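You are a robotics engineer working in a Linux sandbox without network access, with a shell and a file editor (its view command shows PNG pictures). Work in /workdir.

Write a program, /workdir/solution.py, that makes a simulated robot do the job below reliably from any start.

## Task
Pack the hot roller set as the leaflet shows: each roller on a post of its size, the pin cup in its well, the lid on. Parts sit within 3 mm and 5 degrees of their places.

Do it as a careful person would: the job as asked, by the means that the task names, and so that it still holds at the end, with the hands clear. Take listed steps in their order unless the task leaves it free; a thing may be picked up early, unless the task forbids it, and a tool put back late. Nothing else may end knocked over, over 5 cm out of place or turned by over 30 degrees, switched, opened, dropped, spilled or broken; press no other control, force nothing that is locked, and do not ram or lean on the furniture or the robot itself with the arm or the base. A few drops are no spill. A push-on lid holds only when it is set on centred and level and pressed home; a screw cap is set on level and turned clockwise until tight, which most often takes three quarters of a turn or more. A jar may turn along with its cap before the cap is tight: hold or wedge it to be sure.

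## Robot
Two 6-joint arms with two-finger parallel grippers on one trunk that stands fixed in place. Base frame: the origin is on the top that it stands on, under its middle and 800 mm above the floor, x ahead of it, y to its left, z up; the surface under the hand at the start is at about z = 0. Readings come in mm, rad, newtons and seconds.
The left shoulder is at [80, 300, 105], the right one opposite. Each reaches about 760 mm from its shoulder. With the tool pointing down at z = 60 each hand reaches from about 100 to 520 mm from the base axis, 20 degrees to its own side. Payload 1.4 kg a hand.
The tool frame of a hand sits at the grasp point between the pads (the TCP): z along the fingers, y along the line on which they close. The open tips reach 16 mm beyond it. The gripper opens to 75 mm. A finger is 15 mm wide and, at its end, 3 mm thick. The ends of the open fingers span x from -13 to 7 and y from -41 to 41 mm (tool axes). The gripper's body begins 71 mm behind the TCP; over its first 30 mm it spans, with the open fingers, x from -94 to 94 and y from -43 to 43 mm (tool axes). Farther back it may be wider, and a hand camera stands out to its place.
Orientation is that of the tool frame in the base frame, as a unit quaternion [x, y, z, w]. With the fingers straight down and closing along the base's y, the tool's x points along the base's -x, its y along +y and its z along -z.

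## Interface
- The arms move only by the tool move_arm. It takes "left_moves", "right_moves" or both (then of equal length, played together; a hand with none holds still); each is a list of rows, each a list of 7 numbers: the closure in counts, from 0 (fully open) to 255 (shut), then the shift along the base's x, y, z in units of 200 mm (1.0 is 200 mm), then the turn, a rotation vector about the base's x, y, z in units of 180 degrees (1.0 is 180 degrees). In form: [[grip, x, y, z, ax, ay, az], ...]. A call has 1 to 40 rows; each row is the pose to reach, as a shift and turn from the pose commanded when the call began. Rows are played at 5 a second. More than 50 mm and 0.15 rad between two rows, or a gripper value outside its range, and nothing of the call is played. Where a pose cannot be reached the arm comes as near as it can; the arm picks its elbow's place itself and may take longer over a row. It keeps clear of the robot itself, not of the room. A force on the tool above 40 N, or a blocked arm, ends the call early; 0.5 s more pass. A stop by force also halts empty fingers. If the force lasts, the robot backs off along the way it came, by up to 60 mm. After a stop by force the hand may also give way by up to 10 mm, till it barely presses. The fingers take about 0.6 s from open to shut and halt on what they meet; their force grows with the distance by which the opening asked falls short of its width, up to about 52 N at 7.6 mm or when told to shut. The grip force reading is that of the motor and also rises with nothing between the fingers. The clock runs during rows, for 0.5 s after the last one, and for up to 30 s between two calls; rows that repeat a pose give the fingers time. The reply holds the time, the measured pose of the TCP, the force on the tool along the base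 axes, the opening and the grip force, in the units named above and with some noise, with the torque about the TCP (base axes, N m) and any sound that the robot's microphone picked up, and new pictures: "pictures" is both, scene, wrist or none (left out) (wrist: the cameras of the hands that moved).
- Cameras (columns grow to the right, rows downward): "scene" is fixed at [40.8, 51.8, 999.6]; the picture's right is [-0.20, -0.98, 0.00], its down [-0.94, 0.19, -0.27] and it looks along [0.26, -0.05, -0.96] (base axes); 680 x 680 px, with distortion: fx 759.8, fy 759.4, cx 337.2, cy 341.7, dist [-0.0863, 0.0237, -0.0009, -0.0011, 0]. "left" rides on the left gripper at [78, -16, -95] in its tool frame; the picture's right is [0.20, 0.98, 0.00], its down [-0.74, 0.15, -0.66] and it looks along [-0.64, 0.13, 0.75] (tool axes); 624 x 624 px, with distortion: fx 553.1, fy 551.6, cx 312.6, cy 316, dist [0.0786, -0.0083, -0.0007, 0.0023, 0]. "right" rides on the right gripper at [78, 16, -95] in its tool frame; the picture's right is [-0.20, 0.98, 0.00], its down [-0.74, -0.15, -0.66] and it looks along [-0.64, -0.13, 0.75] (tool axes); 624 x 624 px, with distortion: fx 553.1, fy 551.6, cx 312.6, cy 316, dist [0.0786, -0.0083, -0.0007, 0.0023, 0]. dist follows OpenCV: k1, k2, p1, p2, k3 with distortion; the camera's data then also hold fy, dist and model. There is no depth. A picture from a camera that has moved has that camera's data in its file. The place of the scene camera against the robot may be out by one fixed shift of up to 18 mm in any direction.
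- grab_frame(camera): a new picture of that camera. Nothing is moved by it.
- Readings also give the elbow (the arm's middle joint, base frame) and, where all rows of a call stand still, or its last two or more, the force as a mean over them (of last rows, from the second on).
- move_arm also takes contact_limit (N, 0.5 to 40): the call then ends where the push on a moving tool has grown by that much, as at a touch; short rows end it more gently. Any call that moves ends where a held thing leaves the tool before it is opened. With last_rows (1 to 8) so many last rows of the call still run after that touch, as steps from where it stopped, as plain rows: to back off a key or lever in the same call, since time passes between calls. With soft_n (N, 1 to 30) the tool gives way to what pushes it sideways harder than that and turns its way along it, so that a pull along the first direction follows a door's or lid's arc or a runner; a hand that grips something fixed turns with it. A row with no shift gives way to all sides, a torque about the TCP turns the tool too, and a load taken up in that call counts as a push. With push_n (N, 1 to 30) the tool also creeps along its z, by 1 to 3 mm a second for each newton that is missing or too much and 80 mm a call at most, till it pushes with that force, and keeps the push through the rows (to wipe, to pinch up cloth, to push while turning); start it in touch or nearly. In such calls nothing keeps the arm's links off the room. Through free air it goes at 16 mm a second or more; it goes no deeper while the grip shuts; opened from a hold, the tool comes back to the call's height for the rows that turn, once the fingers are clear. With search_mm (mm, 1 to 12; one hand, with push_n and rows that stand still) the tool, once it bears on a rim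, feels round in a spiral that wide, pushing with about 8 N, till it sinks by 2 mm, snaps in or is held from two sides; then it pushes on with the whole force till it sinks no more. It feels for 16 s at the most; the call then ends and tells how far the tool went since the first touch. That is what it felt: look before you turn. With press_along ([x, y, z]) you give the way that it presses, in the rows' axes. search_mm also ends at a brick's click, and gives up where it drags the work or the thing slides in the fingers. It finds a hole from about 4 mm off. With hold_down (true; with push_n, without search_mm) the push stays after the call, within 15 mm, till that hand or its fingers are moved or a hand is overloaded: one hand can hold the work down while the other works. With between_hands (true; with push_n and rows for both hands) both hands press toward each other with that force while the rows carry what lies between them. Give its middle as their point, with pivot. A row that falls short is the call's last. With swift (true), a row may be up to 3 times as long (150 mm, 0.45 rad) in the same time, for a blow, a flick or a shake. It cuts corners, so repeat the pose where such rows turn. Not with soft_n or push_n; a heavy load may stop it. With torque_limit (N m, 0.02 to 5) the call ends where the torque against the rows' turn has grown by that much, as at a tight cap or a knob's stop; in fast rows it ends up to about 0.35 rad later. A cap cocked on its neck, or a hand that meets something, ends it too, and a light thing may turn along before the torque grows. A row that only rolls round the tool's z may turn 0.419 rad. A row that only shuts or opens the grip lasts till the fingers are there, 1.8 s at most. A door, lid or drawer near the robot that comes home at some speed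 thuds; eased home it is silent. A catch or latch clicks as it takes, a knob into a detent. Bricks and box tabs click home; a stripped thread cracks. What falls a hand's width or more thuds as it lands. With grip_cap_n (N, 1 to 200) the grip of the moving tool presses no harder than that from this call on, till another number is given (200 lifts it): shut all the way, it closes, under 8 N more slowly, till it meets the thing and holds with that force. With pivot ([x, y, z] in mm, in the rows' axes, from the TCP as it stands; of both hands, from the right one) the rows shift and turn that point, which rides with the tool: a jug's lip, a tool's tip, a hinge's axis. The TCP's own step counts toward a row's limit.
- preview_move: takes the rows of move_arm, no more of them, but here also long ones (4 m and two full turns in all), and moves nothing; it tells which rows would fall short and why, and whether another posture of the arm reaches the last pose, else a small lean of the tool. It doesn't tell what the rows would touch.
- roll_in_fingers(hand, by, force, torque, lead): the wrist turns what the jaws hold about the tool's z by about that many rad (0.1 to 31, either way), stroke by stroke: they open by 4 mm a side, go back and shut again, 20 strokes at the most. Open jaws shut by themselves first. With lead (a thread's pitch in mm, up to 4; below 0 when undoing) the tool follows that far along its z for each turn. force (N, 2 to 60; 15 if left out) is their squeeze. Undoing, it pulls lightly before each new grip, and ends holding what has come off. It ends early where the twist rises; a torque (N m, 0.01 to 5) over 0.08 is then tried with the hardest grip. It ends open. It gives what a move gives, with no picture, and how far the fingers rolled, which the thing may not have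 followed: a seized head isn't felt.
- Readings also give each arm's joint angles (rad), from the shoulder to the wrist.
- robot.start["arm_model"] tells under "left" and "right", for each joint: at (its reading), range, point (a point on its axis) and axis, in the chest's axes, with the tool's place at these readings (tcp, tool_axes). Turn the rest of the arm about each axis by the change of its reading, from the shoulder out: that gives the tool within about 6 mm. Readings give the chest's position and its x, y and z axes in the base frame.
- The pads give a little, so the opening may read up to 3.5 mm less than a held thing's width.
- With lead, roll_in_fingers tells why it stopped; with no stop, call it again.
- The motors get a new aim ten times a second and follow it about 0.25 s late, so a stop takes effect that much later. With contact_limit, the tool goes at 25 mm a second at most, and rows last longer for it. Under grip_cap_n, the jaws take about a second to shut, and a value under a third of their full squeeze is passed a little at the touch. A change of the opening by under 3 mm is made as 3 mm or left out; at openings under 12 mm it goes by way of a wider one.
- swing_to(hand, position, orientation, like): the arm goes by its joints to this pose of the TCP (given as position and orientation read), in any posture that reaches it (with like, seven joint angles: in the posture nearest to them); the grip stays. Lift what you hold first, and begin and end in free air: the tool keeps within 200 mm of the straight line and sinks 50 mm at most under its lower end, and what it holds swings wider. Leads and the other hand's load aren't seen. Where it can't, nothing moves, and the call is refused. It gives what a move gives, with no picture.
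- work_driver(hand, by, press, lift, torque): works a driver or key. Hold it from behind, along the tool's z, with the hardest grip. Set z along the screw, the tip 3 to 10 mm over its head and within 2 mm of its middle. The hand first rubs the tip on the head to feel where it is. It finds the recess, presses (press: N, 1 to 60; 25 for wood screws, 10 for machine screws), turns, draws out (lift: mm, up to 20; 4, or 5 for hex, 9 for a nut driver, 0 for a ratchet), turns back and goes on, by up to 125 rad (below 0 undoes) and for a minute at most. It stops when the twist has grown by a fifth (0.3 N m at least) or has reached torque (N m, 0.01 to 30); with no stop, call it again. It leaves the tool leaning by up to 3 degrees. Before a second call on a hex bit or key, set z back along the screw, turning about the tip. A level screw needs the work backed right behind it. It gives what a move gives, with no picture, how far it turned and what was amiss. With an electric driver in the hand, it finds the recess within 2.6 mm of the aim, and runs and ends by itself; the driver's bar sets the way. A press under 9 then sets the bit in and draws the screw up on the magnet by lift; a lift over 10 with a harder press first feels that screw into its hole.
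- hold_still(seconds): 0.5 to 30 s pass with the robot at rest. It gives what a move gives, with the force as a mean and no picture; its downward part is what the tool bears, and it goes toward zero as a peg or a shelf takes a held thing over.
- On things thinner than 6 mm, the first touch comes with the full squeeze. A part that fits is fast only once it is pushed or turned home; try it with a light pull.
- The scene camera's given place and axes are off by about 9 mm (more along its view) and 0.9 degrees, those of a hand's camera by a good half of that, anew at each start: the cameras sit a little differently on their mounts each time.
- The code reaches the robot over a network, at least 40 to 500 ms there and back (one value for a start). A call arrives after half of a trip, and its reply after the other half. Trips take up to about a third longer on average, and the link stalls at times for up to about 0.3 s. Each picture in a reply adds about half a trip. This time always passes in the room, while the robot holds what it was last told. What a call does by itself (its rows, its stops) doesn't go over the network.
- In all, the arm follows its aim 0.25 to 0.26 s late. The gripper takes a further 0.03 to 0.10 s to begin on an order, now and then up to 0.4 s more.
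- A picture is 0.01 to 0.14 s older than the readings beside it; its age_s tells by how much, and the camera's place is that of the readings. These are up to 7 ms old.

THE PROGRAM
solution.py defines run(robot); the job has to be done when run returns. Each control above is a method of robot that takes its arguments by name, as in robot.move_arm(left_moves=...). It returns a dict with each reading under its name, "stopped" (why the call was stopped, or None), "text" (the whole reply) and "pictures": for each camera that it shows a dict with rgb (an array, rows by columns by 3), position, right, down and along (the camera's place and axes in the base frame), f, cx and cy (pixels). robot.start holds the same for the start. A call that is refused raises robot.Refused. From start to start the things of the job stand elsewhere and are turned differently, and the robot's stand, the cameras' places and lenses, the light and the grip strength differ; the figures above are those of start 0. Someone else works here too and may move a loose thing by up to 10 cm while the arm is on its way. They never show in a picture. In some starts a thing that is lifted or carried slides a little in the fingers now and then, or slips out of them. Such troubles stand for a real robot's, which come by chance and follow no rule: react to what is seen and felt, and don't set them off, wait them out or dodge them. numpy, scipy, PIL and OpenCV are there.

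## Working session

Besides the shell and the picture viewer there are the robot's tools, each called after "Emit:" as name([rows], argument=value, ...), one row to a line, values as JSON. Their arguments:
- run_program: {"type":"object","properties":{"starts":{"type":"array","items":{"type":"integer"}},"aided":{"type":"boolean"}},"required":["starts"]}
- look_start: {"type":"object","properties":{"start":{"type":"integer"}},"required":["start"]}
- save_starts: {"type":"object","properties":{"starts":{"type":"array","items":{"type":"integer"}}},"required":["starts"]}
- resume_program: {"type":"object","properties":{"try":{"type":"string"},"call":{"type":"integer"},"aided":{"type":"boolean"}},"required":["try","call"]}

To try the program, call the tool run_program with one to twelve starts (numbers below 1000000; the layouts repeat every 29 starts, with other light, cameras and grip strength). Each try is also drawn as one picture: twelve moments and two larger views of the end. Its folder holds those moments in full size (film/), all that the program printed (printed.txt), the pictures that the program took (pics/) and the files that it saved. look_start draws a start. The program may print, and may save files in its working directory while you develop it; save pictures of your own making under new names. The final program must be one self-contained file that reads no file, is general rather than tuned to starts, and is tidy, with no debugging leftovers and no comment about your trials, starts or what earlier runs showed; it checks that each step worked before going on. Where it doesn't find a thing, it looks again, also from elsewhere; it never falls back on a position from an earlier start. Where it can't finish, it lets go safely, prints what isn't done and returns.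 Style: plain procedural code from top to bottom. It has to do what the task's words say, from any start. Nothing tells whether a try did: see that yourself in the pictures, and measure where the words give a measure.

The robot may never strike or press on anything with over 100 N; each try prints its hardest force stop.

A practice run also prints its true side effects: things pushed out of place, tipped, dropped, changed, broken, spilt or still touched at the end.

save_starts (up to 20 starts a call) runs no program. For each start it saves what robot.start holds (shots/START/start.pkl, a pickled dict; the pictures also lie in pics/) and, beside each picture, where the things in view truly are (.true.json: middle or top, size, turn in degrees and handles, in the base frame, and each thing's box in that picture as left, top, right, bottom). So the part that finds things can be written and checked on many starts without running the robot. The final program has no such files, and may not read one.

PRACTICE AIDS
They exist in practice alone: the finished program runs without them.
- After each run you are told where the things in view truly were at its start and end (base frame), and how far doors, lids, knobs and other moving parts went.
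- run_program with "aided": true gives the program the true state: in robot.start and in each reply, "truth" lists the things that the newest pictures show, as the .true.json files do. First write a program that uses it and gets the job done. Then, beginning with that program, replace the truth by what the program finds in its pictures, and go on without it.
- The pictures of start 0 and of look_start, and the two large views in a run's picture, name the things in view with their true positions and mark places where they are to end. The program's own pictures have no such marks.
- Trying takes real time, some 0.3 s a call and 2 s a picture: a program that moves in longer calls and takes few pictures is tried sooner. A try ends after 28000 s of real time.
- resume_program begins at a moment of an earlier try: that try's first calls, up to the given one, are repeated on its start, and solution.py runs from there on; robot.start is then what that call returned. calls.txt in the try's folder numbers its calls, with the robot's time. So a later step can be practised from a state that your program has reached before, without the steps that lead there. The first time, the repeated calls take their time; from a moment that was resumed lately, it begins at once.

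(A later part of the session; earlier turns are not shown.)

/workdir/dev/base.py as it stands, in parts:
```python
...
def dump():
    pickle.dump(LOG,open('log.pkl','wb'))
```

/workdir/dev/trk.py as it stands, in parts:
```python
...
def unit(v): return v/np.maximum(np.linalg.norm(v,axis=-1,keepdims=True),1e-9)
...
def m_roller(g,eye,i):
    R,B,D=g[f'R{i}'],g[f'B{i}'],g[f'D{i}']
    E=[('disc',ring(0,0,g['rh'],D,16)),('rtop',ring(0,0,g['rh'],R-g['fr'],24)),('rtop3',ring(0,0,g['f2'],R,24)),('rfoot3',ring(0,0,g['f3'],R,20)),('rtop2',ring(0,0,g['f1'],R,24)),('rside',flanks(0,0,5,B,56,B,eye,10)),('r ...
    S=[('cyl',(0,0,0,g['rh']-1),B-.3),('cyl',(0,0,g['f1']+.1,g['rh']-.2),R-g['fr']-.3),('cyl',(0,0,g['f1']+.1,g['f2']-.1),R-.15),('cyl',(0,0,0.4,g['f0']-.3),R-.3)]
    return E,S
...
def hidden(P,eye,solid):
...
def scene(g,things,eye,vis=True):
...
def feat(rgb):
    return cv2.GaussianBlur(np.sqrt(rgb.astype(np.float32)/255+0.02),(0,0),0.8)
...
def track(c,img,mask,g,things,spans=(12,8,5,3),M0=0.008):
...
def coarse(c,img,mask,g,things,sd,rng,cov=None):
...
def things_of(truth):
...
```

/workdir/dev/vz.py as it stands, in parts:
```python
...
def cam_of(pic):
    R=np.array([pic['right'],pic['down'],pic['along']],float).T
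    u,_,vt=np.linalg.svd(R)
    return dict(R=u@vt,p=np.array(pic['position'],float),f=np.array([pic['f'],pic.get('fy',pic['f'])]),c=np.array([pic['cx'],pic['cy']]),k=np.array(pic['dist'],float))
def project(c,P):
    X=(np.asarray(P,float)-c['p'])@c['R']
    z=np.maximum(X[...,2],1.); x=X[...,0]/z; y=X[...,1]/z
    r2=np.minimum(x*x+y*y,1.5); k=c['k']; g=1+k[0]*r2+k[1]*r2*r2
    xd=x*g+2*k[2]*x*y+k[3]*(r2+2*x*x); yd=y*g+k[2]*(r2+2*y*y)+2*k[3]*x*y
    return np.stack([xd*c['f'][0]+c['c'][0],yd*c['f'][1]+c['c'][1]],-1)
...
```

```bash
cd /workdir/dev; cat > c1.py <<'E'
from trk import *
import glob
g=pickle.load(open('g.pkl','rb')); rng=np.random.default_rng(0); out=[]
for i in range(40):
    s=pickle.load(open(f'../shots/{i}/start.pkl','rb')); pic=s['pictures']['scene']; tr=json.load(open(glob.glob(f'../shots/{i}/pics/*scene.true.json')[0]))['things']
    T=things_of(tr); c0=cam_of(pic); img=feat(pic['rgb']); mask=np.ones((680,680),bool)
    c=coarse(c0,img,mask,g,T,None,rng,np.diag(np.array([12,12,12,.015,.015,.015])**2))
    c,info=track(c,img,mask,g,T,spans=(6,4,3))
    print(i,(c['p']-c0['p']).round(0),np.degrees(Rot.from_matrix(c['R']@c0['R'].T).as_rotvec()).round(1),info['w'].mean().round(2),c['p'].round(),int(pic['f']))
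    out.append(dict(i=i,c=c,c0=c0,truth=tr,q=info['w'].mean()))
pickle.dump(out,open('scenes.pkl','wb'))
E
python3 c1.py
```

```text
0 [ -0.  -1. -16.] [-0.4 -0.3 -0.4] 0.69 [ 41.  51. 984.] 759
1 [ -7.  -2. -11.] [0.4 0.5 0.8] 0.69 [-156.  -14. 1343.] 825
2 [ 12.  -1. -17.] [0.3 0.4 0.5] 0.7 [ -5. -60. 994.] 691
3 [  4.  -4. -13.] [-0.8 -0.1  0.2] 0.69 [  15. -117. 1005.] 624
4 [-5. -4.  4.] [-0.2 -0.3  0.7] 0.66 [ -30. -120. 1015.] 629
5 [ 11. -14. -18.] [0.6 0.2 0.5] 0.68 [-334. -702. 1446.] 825
6 [ -9.   4. -12.] [-0.5 -0.1 -0.5] 0.71 [ 59. -37. 981.] 663
7 [  3. -10. -19.] [0.4 0.5 0.4] 0.69 [ 70. 171. 969.] 767
8 [  2.   3. -21.] [ 1.1 -0.7 -1.1] 0.7 [-116. -117. 1010.] 563
9 [ 10. -10. -10.] [-0.5 -0.4 -0.7] 0.68 [  63. -301.  940.] 603
10 [  7.  -5. -12.] [ 0.   0.1 -0.6] 0.63 [-104. -722.  997.] 825
11 [-1. 10.  1.] [ 0.8 -0.4 -0.7] 0.65 [-127.  379.  809.] 748
12 [ 10.  -4. -10.] [ 0.5 -0.6  0.2] 0.68 [-111.  319.  839.] 756
13 [  1.  -3. -11.] [-0.8 -0.4 -0.8] 0.67 [ 79. -77. 983.] 627
14 [-12.  -4.   9.] [ 0.7 -1.   0.2] 0.66 [ -28. -146. 1022.] 631
15 [  2.  11. -21.] [0.4 0.1 0.1] 0.69 [ -34. -100.  986.] 632
16 [-0.  7. -2.] [-0.9 -0.7  1.7] 0.7 [ 20.  60. 977.] 720
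17 [-4. -6.  4.] [-0.5 -0.2 -0.2] 0.66 [-181.  -46. 1328.] 825
18 [  2.  -3. -15.] [0.  0.6 0.1] 0.7 [-169.   46. 1311.] 825
19 [  8.  -7. -21.] [ 1.5 -0.3 -1.7] 0.65 [ 47. -91. 966.] 592
20 [ -0.   4. -17.] [ 0.5 -0.8  0.2] 0.69 [-57. -87. 984.] 706
21 [-7.  4. -5.] [-0.2  0.2  0.4] 0.69 [  15.  -49. 1020.] 619
22 [-9.  2.  1.] [-0.6 -0.2  0.2] 0.7 [-58.  16. 975.] 789
23 [ 10.   2. -12.] [-0.1 -0.2 -0.3] 0.67 [  90. -225.  936.] 711
24 [  8.  -6. -10.] [ 0.8 -0.2 -0.5] 0.65 [  69. -120.  996.] 611
25 [-16. -11.   2.] [ 0.1  0.2 -0.2] 0.7 [ -21.  -23. 1009.] 666
26 [  8.  -7. -10.] [0.2 1.1 0.2] 0.68 [ 91. -43. 984.] 621
27 [ -4.   1. -11.] [-0.5 -0.3  0. ] 0.69 [  -5. -141. 1007.] 629
28 [  2.  -8. -28.] [ 0.7  1.7 -0.2] 0.67 [  75. -166.  940.] 612
29 [-17.  -9.   5.] [ 0.2 -0.   0. ] 0.71 [ -60. -174.  982.] 716
30 [-14.   3. -14.] [ 0.6 -0.5 -1.6] 0.66 [ -49. -157. 1011.] 634
31 [  2.   8. -13.] [ 0.7 -0.1  1.1] 0.69 [-163.   88. 1303.] 825
32 [-10.  -2.  -9.] [ 0.9  0.1 -0.5] 0.67 [-49. -19. 988.] 669
33 [  9.   5. -19.] [-0.4  0.3 -0.5] 0.68 [-74. -72. 968.] 700
34 [  3. -15.  -5.] [0.8 0.1 0.1] 0.69 [  93. -258.  951.] 703
35 [-3.  5. -6.] [-1.   0.1 -0.1] 0.58 [-372.  944. 1231.] 825
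36 [-4.  4. -9.] [-0.9 -1.2  0.1] 0.69 [ -44. -174.  992.] 615
37 [ -5.  -2. -19.] [-0.3  0.2 -0.9] 0.69 [  52.  -88. 1058.] 623
38 [-4. -2. -6.] [-0.7  0.3  0.3] 0.66 [ -1. -63. 966.] 663
39 [-3. -5.  6.] [-0.1  1.1  0.7] 0.68 [ -37. -135.  957.] 697
```

```bash
cd /workdir/dev; cat > c2.py <<'E'
from trk import *
from PIL import Image, ImageDraw
g=pickle.load(open('g.pkl','rb')); rng=np.random.default_rng(0)
S=pickle.load(open('scenes.pkl','rb')); A=pickle.load(open('views.pkl','rb'))
print(A[0].keys())
V=[]
for s in S: V.append(('s',s['c'],pickle.load(open(f"../shots/{s['i']}/start.pkl",'rb'))['pictures']['scene']['rgb'],s['truth']))
for v in A[::3]:
    if v['q']>.55: V.append(('h',v['c'],v['d']['pictures'][v['h']]['rgb'],None,v['T'] if 'T' in v else None,v))
D={}
def vis(P,T,eye,skip=None):
    ok=np.ones(len(P),bool)
    for kind,p,R in T:
        e=R.T@(eye-p); E,So={'case':m_case,'mat':m_mat,'cup':m_cup}[kind](g,e) if isinstance(kind,str) else m_roller(g,e,kind)
        for s in So: ok&=~hidden((P-p)@R,e,s)
    return ok
for vi,v in enumerate(V):
    c,rgb=v[1],v[2]; tr=v[3] or pickle.load(open('../shots/'+v[5]['run'].split('start')[1]+'/start.pkl','rb')) and [s for s in S if s['i']==int(v[5]['run'].split('start')[1])][0]['truth']
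    T=things_of(tr); img=cv2.GaussianBlur(rgb.astype(np.float32),(0,0),.8); H=len(img)
    def take(name,P,N=None):
        P=np.array(P,float); ok=vis(P,T,c['p']); uv=project(c,P); ok&=(uv>2).all(1)&(uv<H-3).all(1)&((P-c['p'])@c['R'][:,2]>30)
        if v[0]=='h': ok&=uv[:,1]<200
        if N is not None: ok&=(unit(c['p']-P)*N).sum(1)>.25
        ij=uv[ok].round().astype(int)
        for col in img[ij[:,1],ij[:,0]]: D.setdefault(name,[]).append([vi,v[0]=='h',*col])
    a=np.arange(10)*.628; rr=np.c_[np.cos(a),np.sin(a),0*a]
    for kind,p,R in T:
        if kind=='mat': take('mat',p+np.c_[rng.uniform(-140,140,40),rng.uniform(-150,380,40),np.zeros(40)]); take('table',np.c_[rng.uniform(-30,140,15),rng.uniform(-200,200,15),np.zeros(15)])
        elif kind=='case':
            take('plate',p+np.c_[rng.uniform(-75,75,15),rng.uniform(-110,110,15),np.full(15,44.)]); take('body',p+np.c_[np.full(10,-85.5),rng.uniform(-60,110,10),rng.uniform(15,28,10)],np.array([-1,0,0]))
        elif kind=='cup':
            take('cup',p+np.c_[rng.uniform(-30,30,10),rng.uniform(-14,14,10),np.full(10,40.)]@R.T)
            for sg in(1,-1): take('cupside',p+np.c_[rng.uniform(-30,30,6),np.full(6,17.2*sg),rng.uniform(8,34,6)]@R.T,R[:,1]*sg)
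        else:
            take(f'disc{kind}',p+rr[:2]*g[f'D{kind}']*.3+(0,0,62.1)); take('white',p+rr[:2]*(g[f'D{kind}']+g[f'R{kind}'])/2+(0,0,62.1)); take(f'side{kind}',p+rr*g[f'R{kind}']+(0,0,30),rr)
    for t in tr:
        if 'lid' in t['name']:
            p=np.array(t['centre']); take('handle',np.c_[p[0]+rng.uniform(-22,22,8),p[1]+rng.uniform(-4,4,8),np.full(8,111.)]); take('lid',np.c_[p[0]+rng.uniform(-110,110,12),p[1]+rng.uniform(25,75,12),np.full(12,93.)])
D={k:np.array(v) for k,v in D.items()}; pickle.dump(D,open('cols.pkl','wb'))
im=Image.new('RGB',(1800,900),'black'); dr=ImageDraw.Draw(im)
col=dict(mat='gray',table='brown',plate='white',body='red',cup='blue',cupside='navy',disc0='purple',side0='violet',disc1='deeppink',side1='pink',disc2='teal',side2='cyan',white='yellow',handle='orange',lid='green')
for k,d in D.items():
    l=np.log(d[:,2:]+12); r,b=l[:,0]-l[:,1],l[:,2]-l[:,1]
    for hh in(0,1):
        m=d[:,1]==hh
        if m.any(): print(k,hh,m.sum(),'r',np.percentile(r[m],[10,50,90]).round(2),'b',np.percentile(b[m],[10,50,90]).round(2),'v',np.percentile(d[m,2:].max(1),[10,50,90]).round())
    for x,y,hh in zip(r,b,d[:,1]): u,w=hh*900+450+x*450,560-y*550; dr.ellipse([u-1.5,w-1.5,u+1.5,w+1.5],fill=col[k])
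im.save('/tmp/a.png')
E
python3 c2.py
```

```text
dict_keys(['run', 'h', 'i', 'd', 'rgb', 'c0', 'c', 'mask', 'T', 'q', 'model', 'cov', 'n'])Traceback (most recent call last):
  File "/workdir/dev/c2.py", line 9, in <module>
    if v['q']>.55: V.append(('h',v['c'],v['d']['pictures'][v['h']]['rgb'],None,v['T'] if 'T' in v else None,v))
                                        ~~~~~~^^^^^^^^^^^^
KeyError: 'pictures'
```

```bash
cd /workdir/dev; sed -i "s/v\['d'\]\['pictures'\]\[v\['h'\]\]\['rgb'\]/v['rgb']/" c2.py; python3 c2.py
```

```text
dict_keys(['run', 'h', 'i', 'd', 'rgb', 'c0', 'c', 'mask', 'T', 'q', 'model', 'cov', 'n'])
plate 0 483 r [-0.04  0.01  0.06] b [0.   0.06 0.1 ] v [158. 210. 253.]
plate 1 95 r [0.   0.03 0.07] b [-0.01  0.03  0.08] v [152. 206. 252.]
mat 0 940 r [-0.08 -0.02  0.05] b [0.05 0.14 0.19] v [ 77. 112. 149.]
mat 1 127 r [-0.06  0.02  0.06] b [0.04 0.09 0.18] v [ 61. 107. 146.]
table 0 584 r [0.   0.15 0.22] b [-0.2  -0.14  0.13] v [112. 179. 216.]
table 1 16 r [0.15 0.21 0.25] b [-0.28 -0.23 -0.11] v [148. 188. 234.]
disc0 0 240 r [0.13 0.24 0.32] b [0.46 0.53 0.59] v [103. 137. 174.]
disc0 1 20 r [0.16 0.26 0.39] b [0.49 0.51 0.56] v [134. 150. 159.]
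white 0 714 r [-0.04  0.01  0.07] b [0.   0.04 0.07] v [187. 230. 253.]
white 1 60 r [-0.01 -0.    0.04] b [-0.03 -0.    0.06] v [230. 245. 255.]
side0 0 299 r [0.03 0.09 0.16] b [0.13 0.21 0.29] v [59. 75. 99.]
side0 1 62 r [0.09 0.15 0.21] b [0.14 0.22 0.32] v [60. 74. 95.]
disc1 0 234 r [0.43 0.57 0.65] b [0.29 0.35 0.39] v [171. 206. 238.]
disc1 1 26 r [0.45 0.54 0.62] b [0.24 0.34 0.38] v [211. 232. 245.]
side1 0 280 r [0.25 0.37 0.47] b [0.09 0.18 0.26] v [ 78. 103. 128.]
side1 1 62 r [0.35 0.49 0.61] b [0.12 0.19 0.27] v [ 85. 110. 126.]
disc2 0 240 r [-0.61 -0.52 -0.42] b [0.02 0.08 0.13] v [127. 153. 196.]
disc2 1 17 r [-0.63 -0.52 -0.46] b [0.03 0.1  0.13] v [160. 180. 201.]
side2 0 326 r [-0.29 -0.19 -0.11] b [-0.03  0.05  0.13] v [ 69.  87. 111.]
side2 1 42 r [-0.39 -0.24 -0.11] b [-0.04  0.02  0.1 ] v [64. 81. 97.]
cup 0 320 r [0.03 0.16 0.32] b [0.13 0.36 0.56] v [34. 52. 87.]
cup 1 128 r [0.02 0.26 0.38] b [0.1  0.41 0.6 ] v [ 20.  38. 103.]
handle 0 320 r [-0.03  0.06  0.27] b [-0.02  0.05  0.12] v [ 46.  88. 239.]
lid 0 489 r [-0.03  0.03  0.14] b [-0.03  0.07  0.16] v [ 62. 141. 228.]
lid 1 6 r [0.02 0.07 0.17] b [0.02 0.03 0.11] v [184. 240. 248.]
body 0 184 r [0.19 0.24 0.32] b [-0.07 -0.01  0.06] v [ 86. 129. 153.]
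body 1 85 r [0.25 0.28 0.32] b [-0.02  0.03  0.08] v [ 67.  98. 149.]
cupside 0 30 r [0.25 0.34 0.43] b [0.23 0.33 0.37] v [62. 75. 86.]
cupside 1 12 r [0.29 0.31 0.34] b [0.32 0.34 0.36] v [65. 68. 78.]
```

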